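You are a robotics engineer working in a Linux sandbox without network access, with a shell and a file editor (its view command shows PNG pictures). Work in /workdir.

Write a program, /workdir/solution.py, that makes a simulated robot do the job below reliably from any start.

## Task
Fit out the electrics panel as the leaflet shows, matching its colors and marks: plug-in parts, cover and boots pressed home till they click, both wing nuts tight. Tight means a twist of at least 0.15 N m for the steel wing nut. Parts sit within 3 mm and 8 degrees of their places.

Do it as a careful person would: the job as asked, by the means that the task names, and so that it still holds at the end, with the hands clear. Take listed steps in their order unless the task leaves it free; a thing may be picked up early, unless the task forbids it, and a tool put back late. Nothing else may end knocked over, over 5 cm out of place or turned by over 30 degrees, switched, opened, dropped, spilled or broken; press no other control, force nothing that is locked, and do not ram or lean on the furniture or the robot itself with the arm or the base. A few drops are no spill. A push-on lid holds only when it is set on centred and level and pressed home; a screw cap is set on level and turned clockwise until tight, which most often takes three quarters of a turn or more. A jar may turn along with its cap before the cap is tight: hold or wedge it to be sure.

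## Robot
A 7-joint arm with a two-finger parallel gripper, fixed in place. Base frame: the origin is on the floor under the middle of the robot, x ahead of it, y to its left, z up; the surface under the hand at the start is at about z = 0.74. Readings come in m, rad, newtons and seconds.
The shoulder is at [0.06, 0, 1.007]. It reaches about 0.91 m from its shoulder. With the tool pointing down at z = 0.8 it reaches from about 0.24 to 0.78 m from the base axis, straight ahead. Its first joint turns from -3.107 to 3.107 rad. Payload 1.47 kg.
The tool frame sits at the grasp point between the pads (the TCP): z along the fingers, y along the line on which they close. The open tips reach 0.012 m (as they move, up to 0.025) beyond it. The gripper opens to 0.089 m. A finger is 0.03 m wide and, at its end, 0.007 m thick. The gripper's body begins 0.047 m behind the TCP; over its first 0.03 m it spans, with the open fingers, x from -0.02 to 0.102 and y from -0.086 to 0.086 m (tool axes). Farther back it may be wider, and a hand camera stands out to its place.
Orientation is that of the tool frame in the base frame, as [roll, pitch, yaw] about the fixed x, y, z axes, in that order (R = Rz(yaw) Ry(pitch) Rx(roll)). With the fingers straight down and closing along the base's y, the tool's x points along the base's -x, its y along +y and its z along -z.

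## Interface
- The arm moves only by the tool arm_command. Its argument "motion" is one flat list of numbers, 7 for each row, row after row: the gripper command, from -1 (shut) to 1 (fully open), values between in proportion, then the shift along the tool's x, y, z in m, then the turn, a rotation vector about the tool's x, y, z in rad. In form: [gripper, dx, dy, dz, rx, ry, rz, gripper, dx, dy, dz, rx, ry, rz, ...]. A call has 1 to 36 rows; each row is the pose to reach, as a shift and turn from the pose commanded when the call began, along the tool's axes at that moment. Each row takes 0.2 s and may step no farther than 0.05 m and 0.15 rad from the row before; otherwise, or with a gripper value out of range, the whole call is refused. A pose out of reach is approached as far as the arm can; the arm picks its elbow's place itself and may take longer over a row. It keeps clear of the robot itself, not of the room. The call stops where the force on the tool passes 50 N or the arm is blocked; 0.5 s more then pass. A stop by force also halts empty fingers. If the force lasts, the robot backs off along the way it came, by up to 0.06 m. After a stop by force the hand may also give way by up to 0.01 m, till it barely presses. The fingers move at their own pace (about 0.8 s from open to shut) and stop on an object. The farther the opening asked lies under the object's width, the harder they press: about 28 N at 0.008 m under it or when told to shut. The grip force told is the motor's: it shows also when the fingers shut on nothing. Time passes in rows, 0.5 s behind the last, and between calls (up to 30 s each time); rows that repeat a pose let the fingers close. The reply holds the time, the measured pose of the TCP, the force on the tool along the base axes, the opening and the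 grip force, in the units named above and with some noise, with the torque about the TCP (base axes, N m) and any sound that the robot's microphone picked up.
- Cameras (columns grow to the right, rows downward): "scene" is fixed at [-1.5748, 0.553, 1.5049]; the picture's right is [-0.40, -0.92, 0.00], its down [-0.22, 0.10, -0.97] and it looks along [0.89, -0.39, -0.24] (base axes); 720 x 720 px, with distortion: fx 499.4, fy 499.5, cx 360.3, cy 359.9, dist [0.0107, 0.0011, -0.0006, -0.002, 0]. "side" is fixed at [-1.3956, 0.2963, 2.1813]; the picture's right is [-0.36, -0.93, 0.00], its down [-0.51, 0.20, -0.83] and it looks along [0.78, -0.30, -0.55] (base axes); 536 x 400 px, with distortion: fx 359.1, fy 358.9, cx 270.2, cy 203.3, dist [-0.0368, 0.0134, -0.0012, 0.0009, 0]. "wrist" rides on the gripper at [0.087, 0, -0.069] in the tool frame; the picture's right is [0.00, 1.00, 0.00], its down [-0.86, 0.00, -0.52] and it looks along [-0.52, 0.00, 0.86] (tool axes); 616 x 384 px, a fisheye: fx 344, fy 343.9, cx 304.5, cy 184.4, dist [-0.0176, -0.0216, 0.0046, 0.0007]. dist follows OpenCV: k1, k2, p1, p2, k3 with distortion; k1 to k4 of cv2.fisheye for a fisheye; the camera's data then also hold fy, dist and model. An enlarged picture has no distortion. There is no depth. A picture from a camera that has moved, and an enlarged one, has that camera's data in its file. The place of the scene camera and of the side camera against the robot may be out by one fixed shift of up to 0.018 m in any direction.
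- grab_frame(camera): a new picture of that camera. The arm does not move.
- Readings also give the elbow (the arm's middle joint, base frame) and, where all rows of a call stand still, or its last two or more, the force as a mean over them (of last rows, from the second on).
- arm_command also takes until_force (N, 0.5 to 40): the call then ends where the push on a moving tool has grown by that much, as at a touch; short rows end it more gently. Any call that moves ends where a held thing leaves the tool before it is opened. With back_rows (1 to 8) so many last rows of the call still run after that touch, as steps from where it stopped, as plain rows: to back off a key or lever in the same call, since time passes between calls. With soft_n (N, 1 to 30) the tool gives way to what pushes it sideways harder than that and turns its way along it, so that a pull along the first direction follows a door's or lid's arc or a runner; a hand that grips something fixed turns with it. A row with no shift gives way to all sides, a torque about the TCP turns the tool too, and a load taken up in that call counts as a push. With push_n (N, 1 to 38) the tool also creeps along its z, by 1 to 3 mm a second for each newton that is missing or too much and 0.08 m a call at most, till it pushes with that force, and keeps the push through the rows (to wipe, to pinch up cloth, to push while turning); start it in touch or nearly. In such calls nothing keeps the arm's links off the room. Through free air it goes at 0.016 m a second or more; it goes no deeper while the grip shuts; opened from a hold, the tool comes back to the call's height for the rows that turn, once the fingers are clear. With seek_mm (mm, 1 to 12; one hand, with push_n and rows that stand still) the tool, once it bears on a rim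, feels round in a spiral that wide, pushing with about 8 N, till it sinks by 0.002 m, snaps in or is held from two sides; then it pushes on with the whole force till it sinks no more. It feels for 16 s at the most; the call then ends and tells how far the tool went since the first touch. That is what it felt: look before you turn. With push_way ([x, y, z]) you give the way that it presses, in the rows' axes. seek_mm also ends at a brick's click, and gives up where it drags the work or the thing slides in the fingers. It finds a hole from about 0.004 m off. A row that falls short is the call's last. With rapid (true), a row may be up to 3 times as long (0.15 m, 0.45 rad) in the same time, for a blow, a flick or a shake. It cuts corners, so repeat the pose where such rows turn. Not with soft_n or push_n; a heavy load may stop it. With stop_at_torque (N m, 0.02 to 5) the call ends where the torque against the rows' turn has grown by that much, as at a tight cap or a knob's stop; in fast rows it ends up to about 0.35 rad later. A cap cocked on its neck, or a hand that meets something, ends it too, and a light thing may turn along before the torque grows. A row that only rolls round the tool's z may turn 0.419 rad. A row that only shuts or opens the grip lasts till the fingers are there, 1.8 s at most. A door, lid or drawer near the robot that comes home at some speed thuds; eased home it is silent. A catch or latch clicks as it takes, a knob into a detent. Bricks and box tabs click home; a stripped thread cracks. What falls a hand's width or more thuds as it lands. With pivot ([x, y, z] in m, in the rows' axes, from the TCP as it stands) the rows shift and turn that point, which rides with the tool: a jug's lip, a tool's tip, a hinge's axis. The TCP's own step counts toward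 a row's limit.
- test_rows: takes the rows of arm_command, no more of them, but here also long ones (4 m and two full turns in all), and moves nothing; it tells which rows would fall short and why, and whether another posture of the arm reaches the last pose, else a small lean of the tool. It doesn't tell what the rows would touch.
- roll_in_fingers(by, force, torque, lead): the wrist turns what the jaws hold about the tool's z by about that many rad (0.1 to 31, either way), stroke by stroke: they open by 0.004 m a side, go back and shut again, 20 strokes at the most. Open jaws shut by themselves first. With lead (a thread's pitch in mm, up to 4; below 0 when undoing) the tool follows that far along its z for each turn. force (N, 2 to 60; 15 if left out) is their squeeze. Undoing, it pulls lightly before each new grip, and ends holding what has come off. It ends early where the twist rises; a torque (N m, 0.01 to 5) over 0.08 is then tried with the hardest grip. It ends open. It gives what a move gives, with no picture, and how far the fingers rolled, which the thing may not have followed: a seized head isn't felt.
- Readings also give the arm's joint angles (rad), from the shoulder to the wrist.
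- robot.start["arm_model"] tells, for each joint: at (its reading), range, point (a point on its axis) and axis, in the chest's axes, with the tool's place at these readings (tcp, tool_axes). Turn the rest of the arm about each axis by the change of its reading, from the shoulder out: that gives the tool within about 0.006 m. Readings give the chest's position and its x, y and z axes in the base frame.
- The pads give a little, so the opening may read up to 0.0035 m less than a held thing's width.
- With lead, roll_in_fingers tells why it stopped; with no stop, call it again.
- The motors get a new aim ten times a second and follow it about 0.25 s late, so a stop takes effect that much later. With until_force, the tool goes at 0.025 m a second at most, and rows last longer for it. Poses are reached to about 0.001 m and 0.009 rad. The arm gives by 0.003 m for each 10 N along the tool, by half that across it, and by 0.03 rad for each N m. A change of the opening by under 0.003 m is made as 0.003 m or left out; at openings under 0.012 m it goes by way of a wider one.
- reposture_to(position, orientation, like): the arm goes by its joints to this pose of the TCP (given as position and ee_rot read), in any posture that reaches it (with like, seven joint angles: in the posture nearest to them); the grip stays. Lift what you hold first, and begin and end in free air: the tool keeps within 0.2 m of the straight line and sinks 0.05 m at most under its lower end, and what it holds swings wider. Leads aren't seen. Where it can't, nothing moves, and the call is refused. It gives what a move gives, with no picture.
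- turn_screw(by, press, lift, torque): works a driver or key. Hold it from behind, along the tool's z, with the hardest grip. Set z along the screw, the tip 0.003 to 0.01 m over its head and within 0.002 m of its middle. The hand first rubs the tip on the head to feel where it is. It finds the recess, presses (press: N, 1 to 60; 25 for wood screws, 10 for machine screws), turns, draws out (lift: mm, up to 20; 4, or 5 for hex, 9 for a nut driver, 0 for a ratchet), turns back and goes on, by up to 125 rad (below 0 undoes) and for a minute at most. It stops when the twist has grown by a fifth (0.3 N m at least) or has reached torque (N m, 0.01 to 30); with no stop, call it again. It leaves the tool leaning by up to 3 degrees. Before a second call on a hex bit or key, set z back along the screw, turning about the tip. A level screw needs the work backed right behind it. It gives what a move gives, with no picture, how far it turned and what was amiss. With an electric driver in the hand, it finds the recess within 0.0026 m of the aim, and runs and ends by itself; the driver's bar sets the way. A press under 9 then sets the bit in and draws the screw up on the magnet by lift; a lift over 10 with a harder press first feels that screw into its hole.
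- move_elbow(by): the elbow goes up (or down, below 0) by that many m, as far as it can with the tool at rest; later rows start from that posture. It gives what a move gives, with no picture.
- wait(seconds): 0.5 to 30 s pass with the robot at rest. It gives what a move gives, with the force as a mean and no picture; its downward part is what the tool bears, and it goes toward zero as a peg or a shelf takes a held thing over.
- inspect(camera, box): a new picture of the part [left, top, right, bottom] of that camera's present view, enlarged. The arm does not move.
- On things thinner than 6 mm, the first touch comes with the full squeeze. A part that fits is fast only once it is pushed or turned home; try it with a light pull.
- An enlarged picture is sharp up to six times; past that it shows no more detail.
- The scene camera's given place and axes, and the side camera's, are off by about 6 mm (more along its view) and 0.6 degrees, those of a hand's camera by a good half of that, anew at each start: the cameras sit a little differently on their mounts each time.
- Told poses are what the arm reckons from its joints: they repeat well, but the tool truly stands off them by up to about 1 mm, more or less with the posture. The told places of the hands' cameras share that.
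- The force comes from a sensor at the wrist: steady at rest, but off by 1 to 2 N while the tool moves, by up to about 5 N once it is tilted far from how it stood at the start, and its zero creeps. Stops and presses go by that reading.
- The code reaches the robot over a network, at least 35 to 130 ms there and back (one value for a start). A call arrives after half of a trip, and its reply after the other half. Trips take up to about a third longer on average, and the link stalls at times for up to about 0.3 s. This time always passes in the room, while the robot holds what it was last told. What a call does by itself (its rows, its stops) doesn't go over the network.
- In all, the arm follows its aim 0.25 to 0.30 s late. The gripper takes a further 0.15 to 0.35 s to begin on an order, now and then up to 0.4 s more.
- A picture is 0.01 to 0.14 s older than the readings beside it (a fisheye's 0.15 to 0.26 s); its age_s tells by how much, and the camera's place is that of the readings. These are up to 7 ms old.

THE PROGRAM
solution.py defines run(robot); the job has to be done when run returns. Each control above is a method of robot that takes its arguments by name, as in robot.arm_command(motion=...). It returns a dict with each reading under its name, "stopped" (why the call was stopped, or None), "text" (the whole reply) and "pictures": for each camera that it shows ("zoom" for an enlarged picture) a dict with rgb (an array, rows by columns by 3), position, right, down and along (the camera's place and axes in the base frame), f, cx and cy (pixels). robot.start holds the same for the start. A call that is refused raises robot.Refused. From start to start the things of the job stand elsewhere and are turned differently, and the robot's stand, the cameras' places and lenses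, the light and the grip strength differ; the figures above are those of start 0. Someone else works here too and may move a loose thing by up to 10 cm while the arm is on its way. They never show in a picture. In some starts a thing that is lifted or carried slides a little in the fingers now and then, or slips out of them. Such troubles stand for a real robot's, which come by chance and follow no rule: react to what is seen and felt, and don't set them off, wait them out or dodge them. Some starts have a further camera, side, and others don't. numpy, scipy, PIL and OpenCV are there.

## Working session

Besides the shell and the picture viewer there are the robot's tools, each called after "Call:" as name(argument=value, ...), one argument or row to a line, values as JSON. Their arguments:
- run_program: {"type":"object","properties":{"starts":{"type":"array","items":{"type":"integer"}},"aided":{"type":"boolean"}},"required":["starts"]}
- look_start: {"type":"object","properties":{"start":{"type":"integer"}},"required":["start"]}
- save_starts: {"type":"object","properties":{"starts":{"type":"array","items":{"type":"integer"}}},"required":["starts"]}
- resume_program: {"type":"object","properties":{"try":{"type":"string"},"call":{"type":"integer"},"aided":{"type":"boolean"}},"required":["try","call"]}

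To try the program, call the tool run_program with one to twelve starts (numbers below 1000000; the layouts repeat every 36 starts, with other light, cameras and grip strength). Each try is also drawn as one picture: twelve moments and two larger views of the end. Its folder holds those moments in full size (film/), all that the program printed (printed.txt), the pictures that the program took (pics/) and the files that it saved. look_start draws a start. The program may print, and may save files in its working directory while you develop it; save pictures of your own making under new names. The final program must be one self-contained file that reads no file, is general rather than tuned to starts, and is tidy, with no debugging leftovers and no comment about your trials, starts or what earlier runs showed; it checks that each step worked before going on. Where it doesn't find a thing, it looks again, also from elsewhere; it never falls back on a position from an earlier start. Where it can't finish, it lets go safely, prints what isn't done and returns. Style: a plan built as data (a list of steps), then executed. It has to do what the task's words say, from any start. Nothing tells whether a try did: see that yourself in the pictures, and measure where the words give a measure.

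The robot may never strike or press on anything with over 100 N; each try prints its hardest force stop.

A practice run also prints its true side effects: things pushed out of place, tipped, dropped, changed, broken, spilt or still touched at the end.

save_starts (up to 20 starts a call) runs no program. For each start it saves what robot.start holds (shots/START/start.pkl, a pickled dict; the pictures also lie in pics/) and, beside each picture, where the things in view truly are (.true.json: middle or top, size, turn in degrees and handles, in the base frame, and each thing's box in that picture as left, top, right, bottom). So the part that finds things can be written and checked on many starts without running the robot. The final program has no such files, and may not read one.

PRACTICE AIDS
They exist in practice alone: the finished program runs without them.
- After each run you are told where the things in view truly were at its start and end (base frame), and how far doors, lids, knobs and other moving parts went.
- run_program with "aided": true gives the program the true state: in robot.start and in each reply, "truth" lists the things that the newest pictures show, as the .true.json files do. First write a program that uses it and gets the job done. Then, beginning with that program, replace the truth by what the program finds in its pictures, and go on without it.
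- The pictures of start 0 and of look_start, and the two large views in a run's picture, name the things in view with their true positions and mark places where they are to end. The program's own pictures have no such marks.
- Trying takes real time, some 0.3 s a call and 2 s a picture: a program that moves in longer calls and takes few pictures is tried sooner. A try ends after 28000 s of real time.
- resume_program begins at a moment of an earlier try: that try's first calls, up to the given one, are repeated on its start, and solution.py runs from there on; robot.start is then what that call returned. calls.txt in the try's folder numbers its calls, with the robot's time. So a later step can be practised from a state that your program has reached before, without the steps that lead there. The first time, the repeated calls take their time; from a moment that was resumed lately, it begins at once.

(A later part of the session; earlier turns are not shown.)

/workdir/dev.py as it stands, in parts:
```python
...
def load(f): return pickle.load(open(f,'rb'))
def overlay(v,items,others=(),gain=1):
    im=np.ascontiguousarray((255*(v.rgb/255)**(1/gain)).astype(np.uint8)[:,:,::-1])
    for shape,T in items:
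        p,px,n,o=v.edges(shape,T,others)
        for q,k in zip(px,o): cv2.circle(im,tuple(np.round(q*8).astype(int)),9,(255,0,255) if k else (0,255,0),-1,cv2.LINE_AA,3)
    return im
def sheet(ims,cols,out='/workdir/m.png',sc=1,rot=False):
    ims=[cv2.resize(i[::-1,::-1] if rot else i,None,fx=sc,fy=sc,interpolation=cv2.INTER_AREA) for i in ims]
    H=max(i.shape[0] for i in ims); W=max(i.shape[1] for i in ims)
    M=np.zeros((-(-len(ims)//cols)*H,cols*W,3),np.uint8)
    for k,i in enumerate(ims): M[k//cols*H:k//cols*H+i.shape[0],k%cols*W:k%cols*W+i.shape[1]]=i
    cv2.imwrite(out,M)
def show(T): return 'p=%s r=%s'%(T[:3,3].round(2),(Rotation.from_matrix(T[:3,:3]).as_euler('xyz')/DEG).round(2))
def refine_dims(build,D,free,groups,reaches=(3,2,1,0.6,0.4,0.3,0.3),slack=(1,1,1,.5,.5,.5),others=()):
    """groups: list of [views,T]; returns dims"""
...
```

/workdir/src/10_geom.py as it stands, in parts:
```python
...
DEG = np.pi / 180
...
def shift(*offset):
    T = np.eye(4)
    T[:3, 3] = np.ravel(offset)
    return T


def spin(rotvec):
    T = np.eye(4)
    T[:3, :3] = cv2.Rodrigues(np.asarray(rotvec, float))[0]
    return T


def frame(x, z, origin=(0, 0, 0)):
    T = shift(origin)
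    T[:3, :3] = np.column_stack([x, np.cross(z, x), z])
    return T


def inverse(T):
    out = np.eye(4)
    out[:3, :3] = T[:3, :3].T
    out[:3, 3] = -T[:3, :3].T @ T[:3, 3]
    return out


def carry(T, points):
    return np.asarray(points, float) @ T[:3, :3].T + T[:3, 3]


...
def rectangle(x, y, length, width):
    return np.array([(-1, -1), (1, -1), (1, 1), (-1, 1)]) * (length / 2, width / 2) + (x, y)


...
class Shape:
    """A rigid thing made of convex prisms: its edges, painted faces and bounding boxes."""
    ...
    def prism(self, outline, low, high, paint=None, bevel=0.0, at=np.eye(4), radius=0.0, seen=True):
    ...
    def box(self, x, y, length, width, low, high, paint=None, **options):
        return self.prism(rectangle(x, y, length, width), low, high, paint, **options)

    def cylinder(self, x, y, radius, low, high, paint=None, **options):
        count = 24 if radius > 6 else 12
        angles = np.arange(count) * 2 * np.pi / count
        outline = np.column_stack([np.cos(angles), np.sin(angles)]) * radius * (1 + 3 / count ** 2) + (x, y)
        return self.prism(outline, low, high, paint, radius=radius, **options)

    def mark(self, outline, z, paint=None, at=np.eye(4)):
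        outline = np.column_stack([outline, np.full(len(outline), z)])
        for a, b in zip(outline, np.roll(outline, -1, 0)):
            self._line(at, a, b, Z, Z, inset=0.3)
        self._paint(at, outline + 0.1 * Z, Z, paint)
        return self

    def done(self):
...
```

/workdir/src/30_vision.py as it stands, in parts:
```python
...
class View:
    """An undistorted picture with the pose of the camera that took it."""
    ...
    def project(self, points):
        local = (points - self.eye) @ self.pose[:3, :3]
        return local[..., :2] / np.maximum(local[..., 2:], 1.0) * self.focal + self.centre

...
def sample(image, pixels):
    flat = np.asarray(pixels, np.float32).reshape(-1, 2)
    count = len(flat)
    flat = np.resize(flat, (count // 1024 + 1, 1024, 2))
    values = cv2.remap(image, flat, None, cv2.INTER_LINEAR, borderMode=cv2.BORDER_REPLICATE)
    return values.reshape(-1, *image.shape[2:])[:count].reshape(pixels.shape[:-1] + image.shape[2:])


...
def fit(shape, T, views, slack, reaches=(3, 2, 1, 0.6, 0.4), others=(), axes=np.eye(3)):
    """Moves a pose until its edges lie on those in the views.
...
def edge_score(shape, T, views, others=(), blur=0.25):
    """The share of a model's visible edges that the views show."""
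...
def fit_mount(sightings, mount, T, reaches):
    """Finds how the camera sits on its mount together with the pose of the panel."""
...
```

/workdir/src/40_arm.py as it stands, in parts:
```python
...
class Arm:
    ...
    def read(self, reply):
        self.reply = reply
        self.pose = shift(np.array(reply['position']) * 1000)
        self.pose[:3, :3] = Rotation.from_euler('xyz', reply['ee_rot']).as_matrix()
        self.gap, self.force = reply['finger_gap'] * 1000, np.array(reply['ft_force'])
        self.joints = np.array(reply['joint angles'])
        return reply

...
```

View /workdir/m.png

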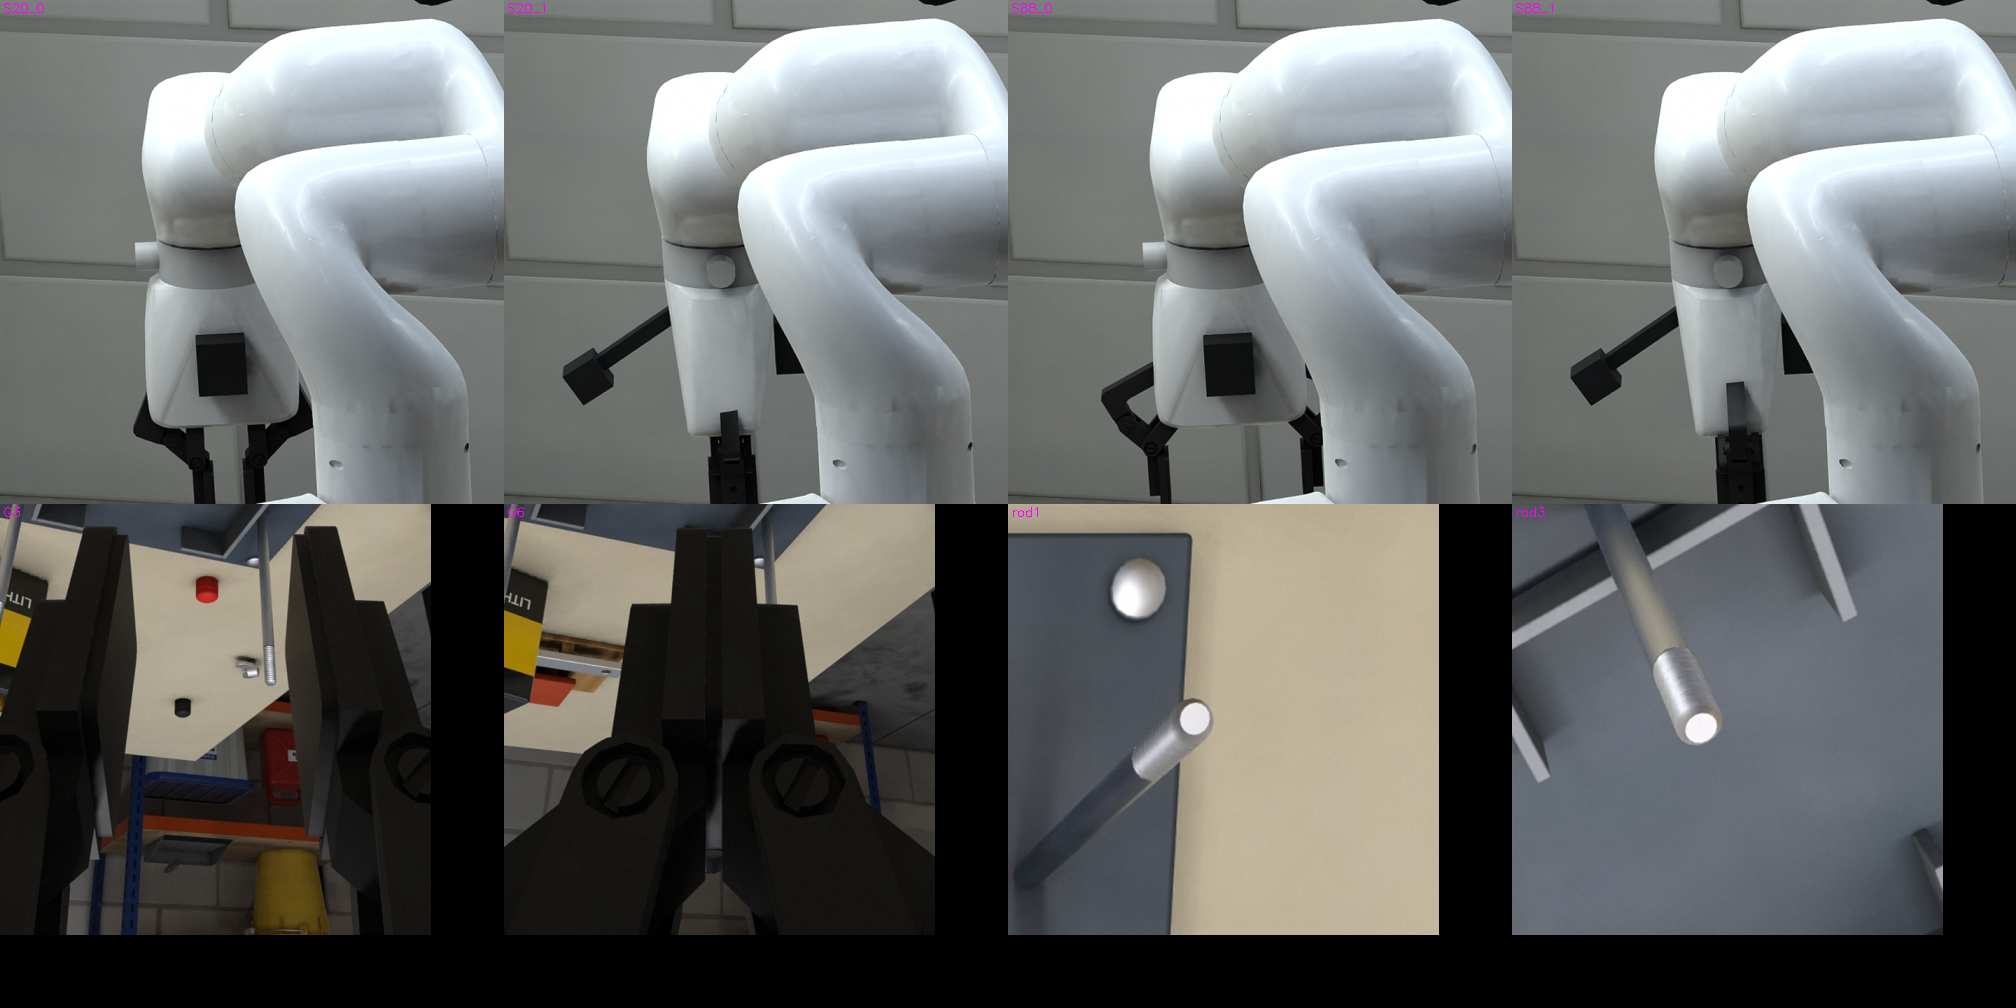

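```bash
cd /workdir; cat > src/20_models.py <<'E'


# ---------------------------------------------------------------- the kit (mm)

DECK = 25.1
ALONG_X = frame(X, -Y)
ALONG_Y = frame(Y, X)


def panel_shape():
    s = Shape(3.0).box(-0.5, 3, 200, 308, 0, 6, bevel=0.8)
    s.box(58, -59, 54, 84, 6, DECK).mark(rectangle(58, -59, 7.5, 41.5), DECK)
    for k in range(4):
        s.box(-6, 11 - 45 * k, 34, 34, 6, DECK).mark(rectangle(-21.4, 11 - 45 * k, 2.5, 22), DECK + 0.3)
    s.box(-62, -59.5, 27.7, 117, 17, DECK).box(-62, -59.5, 36, 125, 6, 17, bevel=0.5)
    for k in range(6):
        s.mark(rectangle(-90.5, -12 - 19 * k, 16, 16), 6.1).mark(rectangle(-62, -12 - 19 * k, 15.5, 2.1), DECK)
    for side in (1, -1):
        s.box(side * 58.5, 95, 3, 66, 6, 21.5).cylinder(side * 70, 95, 3, 6, 118)
        s.mark(rectangle(side * 44, 50, 16, 16), 6.1)
        for y in (63.5, 126.5):
            s.box(side * 43.5, y, 27, 3, 6, 21.5)
    return s.done()


PANEL = panel_shape()
E
cat > t3.py <<'E'
exec(open('/workdir/dev.py').read())
V=[View(load(f'runs/009_start1/P{k}.pkl')) for k in range(6)]
mount,T=fit_mount([(v,PANEL,None) for v in V],np.eye(4),shift(470,-35,740),(5,4,3,2,1.5,1,0.7,0.5))
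print(show(mount),show(T)); pickle.dump((mount,T),open('cal1.pkl','wb'))
for v in V: print(show(inverse(T)@fit(PANEL,T,[v],(5,5,5,.2,.2,1),(1,0.6,0.5,0.5))))
ims=[]
for n in 'relay flasher fuse ign cover'.split():
    for k in range(4): ims.append(cv2.imread(f'runs/009_start1/{n}{k}.png'))
for n in 'nut rest'.split():
    for k in range(4): ims.append(cv2.imread(f'runs/010_start1/{n}{k}.png'))
sheet(ims,7,sc=0.43)
E
python3 t3.py
```

```text
p=[ 0.64  1.69 -1.52] r=[0.03 0.19 0.07] p=[470.8  -32.87 740.14] r=[-0.05 -0.12 -0.13]
p=[-0.02 -0.06 -0.11] r=[-0.02 -0.21  0.01]
p=[ 0.14  0.16 -0.37] r=[-0.14 -0.08 -0.02]
p=[ 0.12  0.06 -0.33] r=[ 0.13 -0.24  0.  ]
p=[-0.17 -0.17  0.15] r=[0.   0.07 0.  ]
p=[-0.19  0.06  0.25] r=[0.12 0.13 0.04]
p=[ 0.18 -0.34  0.39] r=[-0.09  0.03  0.03]
```

View /workdir/m.png

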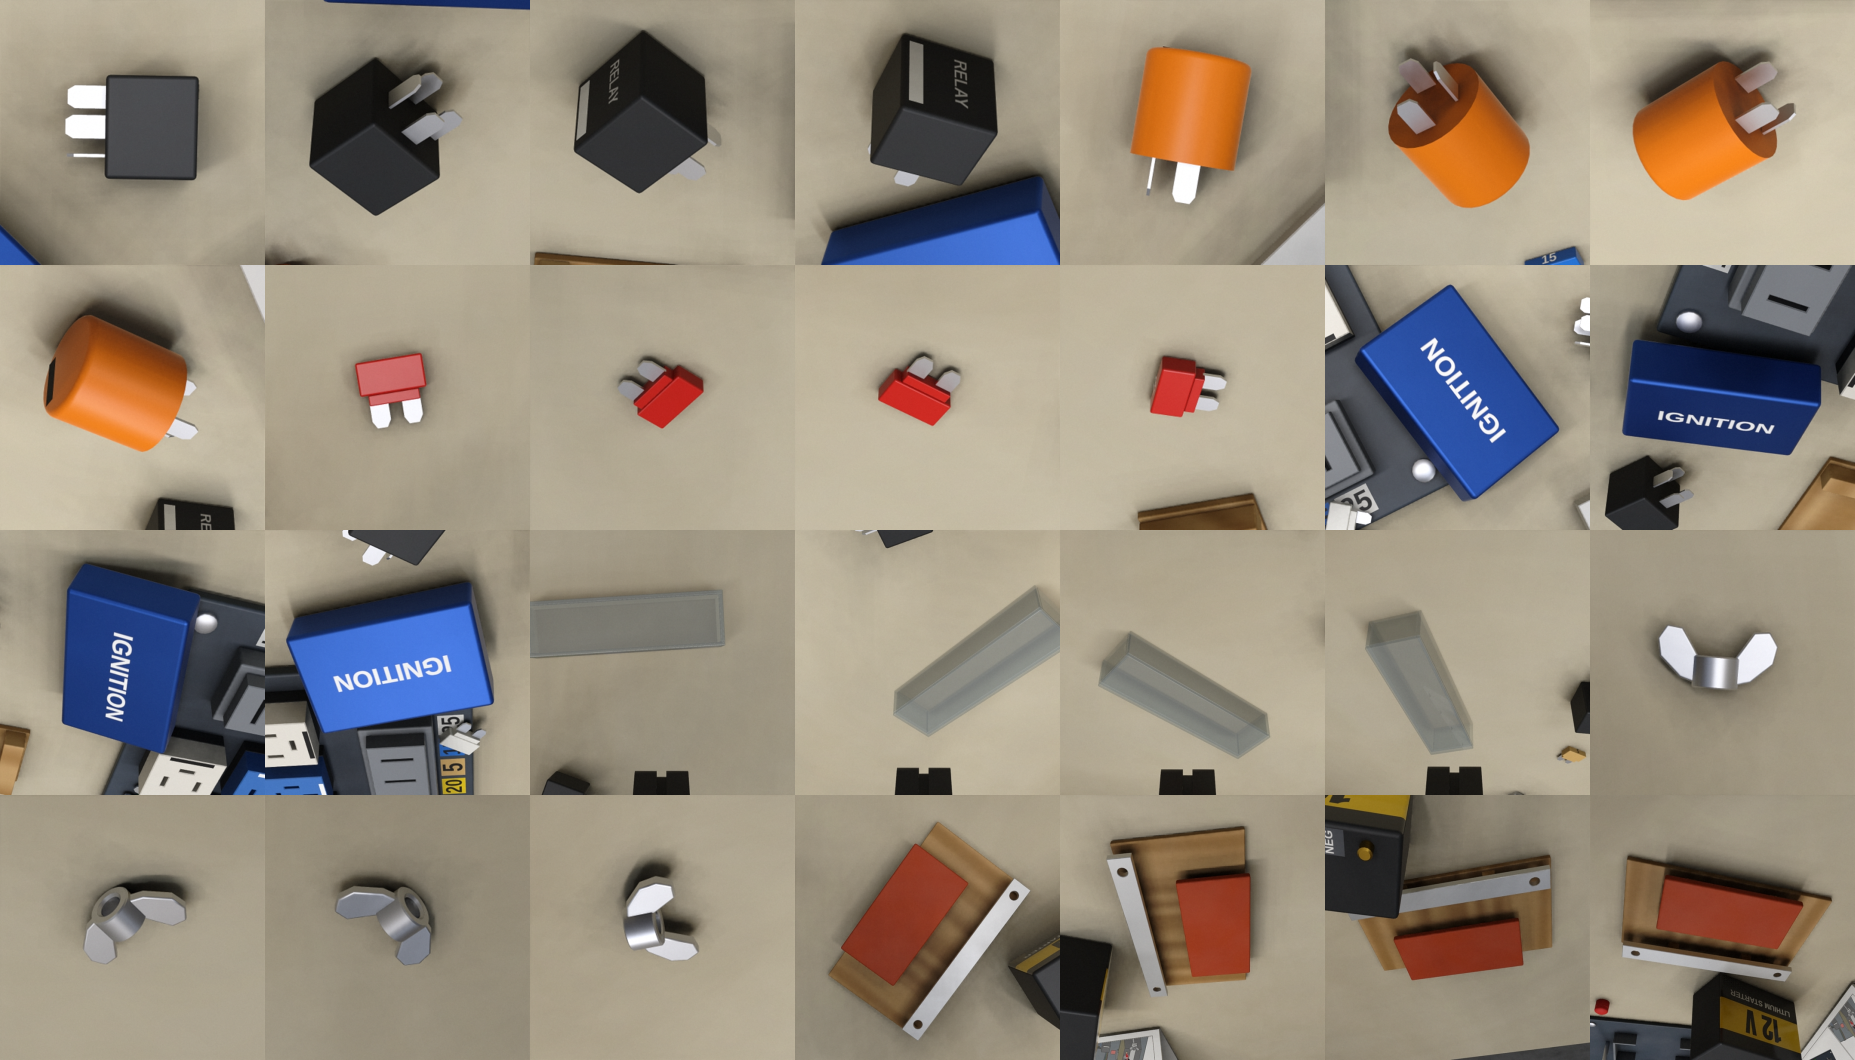

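```bash
cd /workdir; cat > t4.py <<'E'
exec(open('/workdir/dev.py').read())
mount,TP=load('cal1.pkl')
def blade(s,x,y,at,L,w,t,c=1.5,d=2):
    s.prism(np.array([(-w/2,0),(-w/2,-L+d),(-w/2+c,-L),(w/2-c,-L),(w/2,-L+d),(w/2,0)]),-t/2,t/2,'metal',at=shift(x,y,0)@at)
def relay(w=28,h=25,L=11,bw=6.3,bt=.8,c=1.5,d=2,sx=-10,sl=4,sw=22,bev=1,a=8.4,b=8):
    s=Shape(1.5).box(0,0,w,w,0,h,bevel=bev).mark(rectangle(sx,0,sl,sw),h+.2)
    for x,y,at in ((b,0,ALONG_Y),(0,a,ALONG_X),(0,-a,ALONG_X),(-a,0,ALONG_X)): blade(s,x,y,at,L,bw,bt,c,d)
    return s.done()
def flasher(r=15,h=30,L=11,bw=6.3,bt=.8,c=1.5,d=2,sx=-9,sl=4,sw=16,bev=1.5,a=8.4,b=8,e=2):
    s=Shape(1.5).cylinder(0,0,r,0,h,bevel=bev).mark(rectangle(sx,0,sl,sw),h+.2)
    for x,y,at in ((-b,0,ALONG_Y),(e,a,ALONG_X),(e,-a,ALONG_X)): blade(s,x,y,at,L,bw,bt,c,d)
    return s.done()
def fuse(w=19.1,t=5.1,h=12.3,z=3,w2=15,t2=3.6,L=6.5,bw=5.2,bt=.65,c=1.2,d=1.5,a=4.65,bev=.4):
    s=Shape(1.0).box(0,0,w,t,z,h,bevel=bev).box(0,0,w2,t2,0,z)
    for x in (a,-a): blade(s,x,0,ALONG_X,L,bw,bt,c,d)
    return s.done()
def nut(r=6.3,h=9,hr=3,t=2.6,x0=5.5,z0=.5,x1=13,z1=3.5,x2=17,z2=10,x3=16.5,z3=15,x4=13,z4=17,x5=9,z5=15.5,x6=5.5,z6=9):
    s=Shape(1.0).cylinder(0,0,r,0,h,bevel=.3)
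    for a in (0,np.pi): s.prism(np.array([(x0,z0),(x1,z1),(x2,z2),(x3,z3),(x4,z4),(x5,z5),(x6,z6)]),-t/2,t/2,at=spin(a*Z)@ALONG_X)
    return s.done()
def ign(l=50,w=78,h=22,bev=1.5): return Shape(2.5).box(0,0,l,w,0,h,bevel=bev).done()
def cover(l=34,w=123,h=23.5,bev=.5): return Shape(2.5).box(0,0,l,w,0,h,bevel=bev).done()
def boot(r=8,h=15,bev=2): return Shape(1.0).cylinder(0,0,r,0,h,bevel=bev).done()
def bat(l=112,w=58,h=85,bev=2,tx=43,ty=-19,tr=3.5,th=93,mx=24,my=-19,ms=16):
    s=Shape(2.5).box(0,0,l,w,0,h,bevel=bev)
    for k in (1,-1): s.cylinder(k*tx,ty,tr,h,th,bevel=.5).mark(rectangle(k*mx,my,ms,ms),h+.1)
    return s.done()
def rack(l=26,w=160,h=10,p=26,sl=15.5,sw=2.2):
    s=Shape(2.5).box(0,0,l,w,0,h)
    for k in range(6): s.mark(rectangle(0,(k-2.5)*p,sl,sw),h)
    return s.done()
def cradle(l=44,w=78,h=3,rl=44,rw=10,ry=33,rh=14):
    s=Shape(2.5).box(0,0,l,w,0,h,bevel=.3)
    for k in (1,-1): s.box(0,k*ry,rl,rw,h,rh,bevel=.3)
    return s.done()
def pad(l=111,w=57,h=6,bev=1): return Shape(2.5).box(0,0,l,w,0,h,bevel=bev).done()
def bar(l=164,w=18,h=6,hx=70,hr=3.6):
    s=Shape(2.0).box(0,0,l,w,0,h); a=np.arange(12)*np.pi/6
    for k in (1,-1): s.mark(np.c_[k*hx+hr*np.cos(a),hr*np.sin(a)],h)
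    return s.done()
import inspect
LY=[spin(90*DEG*X),spin(-90*DEG*X),spin(90*DEG*Y),spin(-90*DEG*Y)]; UP=[np.eye(4)]
J=dict(relay=(relay,9,(398,-276,740),LY),flasher=(flasher,9,(380,-370,740),LY),fuse=(fuse,9,(481,-365,740),LY[:1]),nut=(nut,10,(309,287,740),LY[:1]),ign=(ign,9,(404,-201,743),UP),
 cover=(cover,9,(620,-360,740),UP),boot=(boot,10,(396,163,740),UP),bat=(bat,10,(563,208,740),UP),rack=(rack,9,(318,-300,740),UP),cradle=(cradle,9,(497,-275,740),UP),pad=(pad,10,(507,358,755),UP),bar=(bar,10,(504,292,755),UP))
ims=[]
for n in sys.argv[1:]:
    b,run,p,rests=J[n]; S=b(); D={k:v.default for k,v in inspect.signature(b).parameters.items()}
    V=[View(load(f'runs/{run:03d}_start1/{"rest" if n in("pad","bar") else n}{k}.pkl'),mount) for k in range(4)]
    C=[]
    for R in rests:
        for a in range(0,360,10):
            T=spin(a*DEG*Z)@R; h=carry(T,S.hull); m=carry(T,S.middle); T=shift(p[0]-m[0],p[1]-m[1],p[2]-h[:,2].min())@T
            T=fit(S,T,V[:2],(20,20,.1,.1,.1,20),(12,8,4,2) if S.radius>40 else (4,2)); C.append((edge_score(S,T,V[:2]),T))
    sc,T=max(C,key=lambda c:c[0])
    T=fit(S,T,V,(5,5,3,5,5,5),(4,3,2,1))
    G=[[[v],T] for v in V]
    print(n,round(sc,2),show(T)); D=refine_dims(b,D,[k for k in D if k not in('bev','hr') or n=='bar'],G,(3,2,1.5,1,.6,.4,.3,.3) if S.radius>40 else (2,1.5,1,.6,.4,.3,.3),slack=(.15,.15,.15,.1,.1,.1) if 0 else (.3,.3,.3,1,1,1))
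    print('   ',[show(g[1]) for g in G[:2]])
    ims+=[overlay(v,[(b(**D),g[1])]) for v,g in zip(V[:2],G)]
sheet(ims,4,sc=0.7)
E
python3 t4.py relay flasher fuse nut boot ign
```

```text
relay 0.84 p=[ 402.04 -270.75  753.88] r=[-90.69  -0.32 144.33]
{'w': 27.83, 'h': 24.91, 'L': 11.04, 'bw': 6.46, 'bt': 0.9, 'c': 1.43, 'd': 1.95, 'sx': -10.01, 'sl': 4.08, 'sw': 22.26, 'a': 8.4, 'b': 7.98} rms 0.054
    ['p=[ 401.97 -270.88  753.98] r=[-91.23  -0.33 144.28]', 'p=[ 402.2  -270.66  753.75] r=[-90.21   0.05 144.46]']
flasher 0.87 p=[ 374.48 -361.67  754.76] r=[ -91.38   -0.11 -143.94]
{'r': 15.01, 'h': 29.99, 'L': 10.93, 'bw': 6.44, 'bt': 0.91, 'c': 1.34, 'd': 1.88, 'sx': -8.68, 'sl': 3.94, 'sw': 16.08, 'a': 8.39, 'b': 8.02, 'e': 1.96} rms 0.078
    ['p=[ 374.35 -361.8   754.77] r=[ -91.54    0.06 -144.27]', 'p=[ 374.75 -361.66  754.8 ] r=[ -91.38   -0.04 -144.2 ]']
fuse 0.88 p=[ 478.66 -363.25  742.4 ] r=[90.13 -0.2  62.01]
{'w': 18.89, 't': 5.06, 'h': 12.34, 'z': 3.01, 'w2': 13.97, 't2': 5.05, 'L': 6.61, 'bw': 5.33, 'bt': 0.85, 'c': 1.38, 'd': 1.65, 'a': 4.59} rms 0.078
    ['p=[ 478.49 -363.34  742.39] r=[90.1  -0.23 61.96]', 'p=[ 478.83 -363.19  742.38] r=[89.94 -0.19 61.95]']
nut 0.52 p=[302.87 281.79 746.78] r=[ 90.62  -0.96 128.23]
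{'r': 6.5, 'h': 9.0, 't': 2.85, 'x0': 5.46, 'z0': 0.57, 'x1': 11.75, 'z1': 4.22, 'x2': 16.32, 'z2': 8.71, 'x3': 16.81, 'z3': 14.42, 'x4': 13.0, 'z4': 17.01, 'x5': 9.73, 'z5': 15.05, 'x6': 5.78, 'z6': 8.96} rms 0.141
    ['p=[302.81 281.83 746.79] r=[ 90.64  -0.95 128.46]', 'p=[302.79 281.91 746.68] r=[ 90.56  -0.87 128.38]']
boot 0.75 p=[397.14 163.14 739.13] r=[  0.76   0.94 -97.92]
{'r': 7.99, 'h': 15.09} rms 0.081
    ['p=[397.07 163.01 739.13] r=[  0.82   1.11 -97.92]', 'p=[397.2  163.11 739.2 ] r=[  0.71   0.75 -97.92]']
ign 0.46 p=[ 404.15 -198.77  745.07] r=[  0.05  16.5  -79.92]
{'l': 49.17, 'w': 77.75, 'h': 22.25} rms 0.114
    ['p=[ 404.03 -198.97  745.04] r=[  0.09  16.74 -79.48]', 'p=[ 404.54 -198.6   745.11] r=[ -0.12  16.66 -79.71]']
```

View /workdir/m.png

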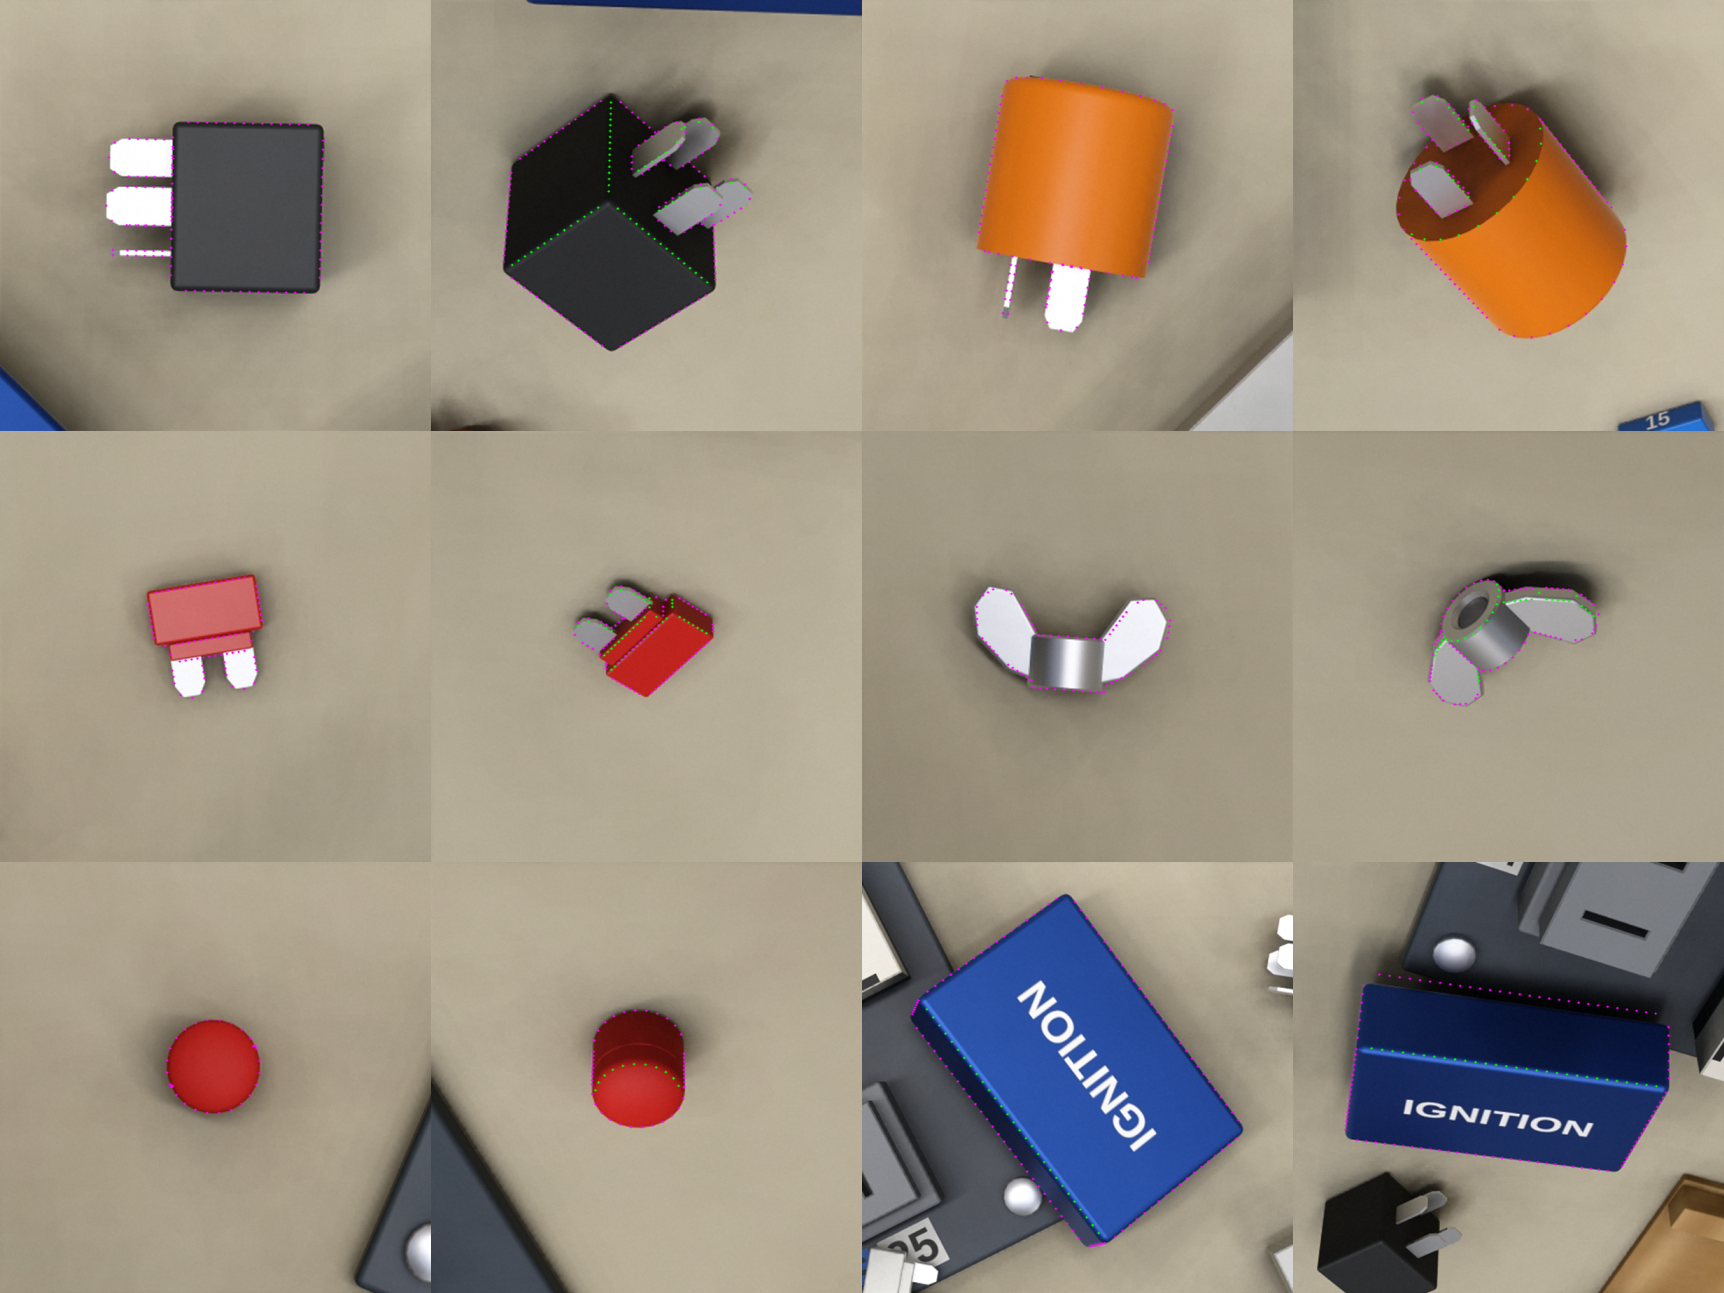

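```bash
cd /workdir; sed -i 's/def ign(l=50,w=78,h=22/def ign(l=50,w=78,h=20/' t4.py; python3 t4.py ign cover bat rack cradle pad bar; cat > t5.py <<'E'
exec(open('/workdir/dev.py').read())
mount,TP=load('cal1.pkl')
def ortho(v,T,x0,x1,y0,y1,pp,gain=1,grid=5):
    xs,ys=np.meshgrid(np.arange(x0,x1,1/pp),np.arange(y1,y0,-1/pp)); im=sample(v.rgb,v.project(carry(T,np.stack([xs,ys,0*xs],-1))))
    im=np.ascontiguousarray((255*(im/255)**(1/gain)).astype(np.uint8)[:,:,::-1])
    for x in range(x0,x1,grid):
        for y in range(y0,y1,grid): cv2.circle(im,(int((x-x0)*pp),int((y1-y)*pp)),2 if x==0 or y==0 else 1,(0,0,255),-1)
    return im
T=shift(302.8,281.85,746.7)@spin(128.4*DEG*Z)@spin(90*DEG*X)@frame(X,-Y)
T=shift(302.8,281.85,746.7)@spin(128.4*DEG*Z)@spin(90*DEG*X)
F=T@frame(X,Y)@np.diag([1,-1,-1,1.]); F=T@shift(0,1.4,0)@ALONG_X
a=ortho(View(load('runs/010_start1/nut0.pkl'),mount),F,-20,20,-5,20,20,grid=5)
ims=[a]
for k in (2,):
    P=load(f'runs/009_start1/G{k}.pkl'); v=View(P,mount)
    ims.append(ortho(v,P['tool']@shift(0,P['gap']/2,0)@ALONG_X,-20,20,-25,30,10,gain=2.2))
P=load(f'runs/009_start1/G6.pkl'); v=View(P,mount)
ims.append(ortho(v,P['tool']@shift(15,0,0)@ALONG_Y,-25,25,-25,30,10,gain=2.2))
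ims.append(cv2.imread('runs/010_start1/rest2.png'))
sheet(ims,2,out='m2.png')
E
python3 t5.py; python3 -c "
import cv2; i=cv2.imread('/workdir/m.png'); cv2.imwrite('/workdir/m.png',cv2.resize(i,None,fx=.75,fy=.75,interpolation=cv2.INTER_AREA))"
```

```text
ign 0.49 p=[ 405.05 -201.75  741.85] r=[  0.03   5.44 -79.58]
{'l': 50.01, 'w': 77.87, 'h': 19.99} rms 0.126
    ['p=[ 405.03 -201.77  741.85] r=[  0.05   5.46 -79.5 ]', 'p=[ 405.2  -201.74  741.87] r=[ -0.14   5.41 -79.7 ]']
cover 0.12 p=[ 636.31 -372.25  740.82] r=[  0.08  -0.7  -24.98]
{'l': 33.94, 'w': 123.01, 'h': 23.37} rms 0.090
    ['p=[ 636.28 -372.23  740.82] r=[  0.08  -0.83 -24.92]', 'p=[ 636.4  -372.3   740.88] r=[  0.03  -0.65 -24.99]']
bat 0.67 p=[564.55 209.44 739.53] r=[  1.49  -0.16 -23.22]
{'l': 111.33, 'w': 57.37, 'h': 85.02, 'tx': 44.2, 'ty': -18.7, 'tr': 2.43, 'th': 92.7, 'mx': 25.39, 'my': -19.92, 'ms': 17.04} rms 0.143
    ['p=[564.48 209.43 739.63] r=[  1.51  -0.07 -23.44]', 'p=[564.14 208.92 739.63] r=[  0.84   0.19 -23.44]']
rack 0.36 p=[ 315.04 -296.57  738.57] r=[-1.05  7.92  0.82]
{'l': 24.45, 'w': 159.88, 'h': 10.09, 'p': 26.55, 'sl': 15.59, 'sw': 3.73} rms 0.211
    ['p=[ 315.35 -296.54  738.57] r=[-1.11  7.73 -0.23]', 'p=[ 315.01 -296.57  738.58] r=[-1.07  7.92  0.74]']
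cradle 0.44 p=[ 497.14 -270.36  737.05] r=[ -1.33  -1.62 179.92]
{'l': 43.89, 'w': 74.5, 'h': 2.68, 'rl': 44.43, 'rw': 10.39, 'ry': 31.79, 'rh': 14.93} rms 0.140
    ['p=[ 497.12 -270.15  737.05] r=[ -1.14  -1.61 179.88]', 'p=[ 497.23 -270.29  737.  ] r=[ -1.44  -1.19 179.19]']
pad 0.91 p=[507.65 358.28 754.7 ] r=[ 0.36  0.03 -2.63]
{'l': 110.96, 'w': 56.97, 'h': 5.9} rms 0.125
    ['p=[507.68 358.21 754.69] r=[ 0.4   0.03 -2.6 ]', 'p=[507.78 358.54 754.79] r=[ 0.32  0.08 -2.56]']
bar 0.91 p=[505.05 292.57 754.82] r=[ -0.61   0.11 177.39]
{'l': 163.34, 'w': 17.59, 'h': 5.78, 'hx': 70.06, 'hr': 4.13} rms 0.139
    ['p=[504.83 292.52 754.77] r=[ -0.77  -0.57 177.36]', 'p=[505.04 292.79 754.73] r=[ -0.96   0.16 177.42]']
```

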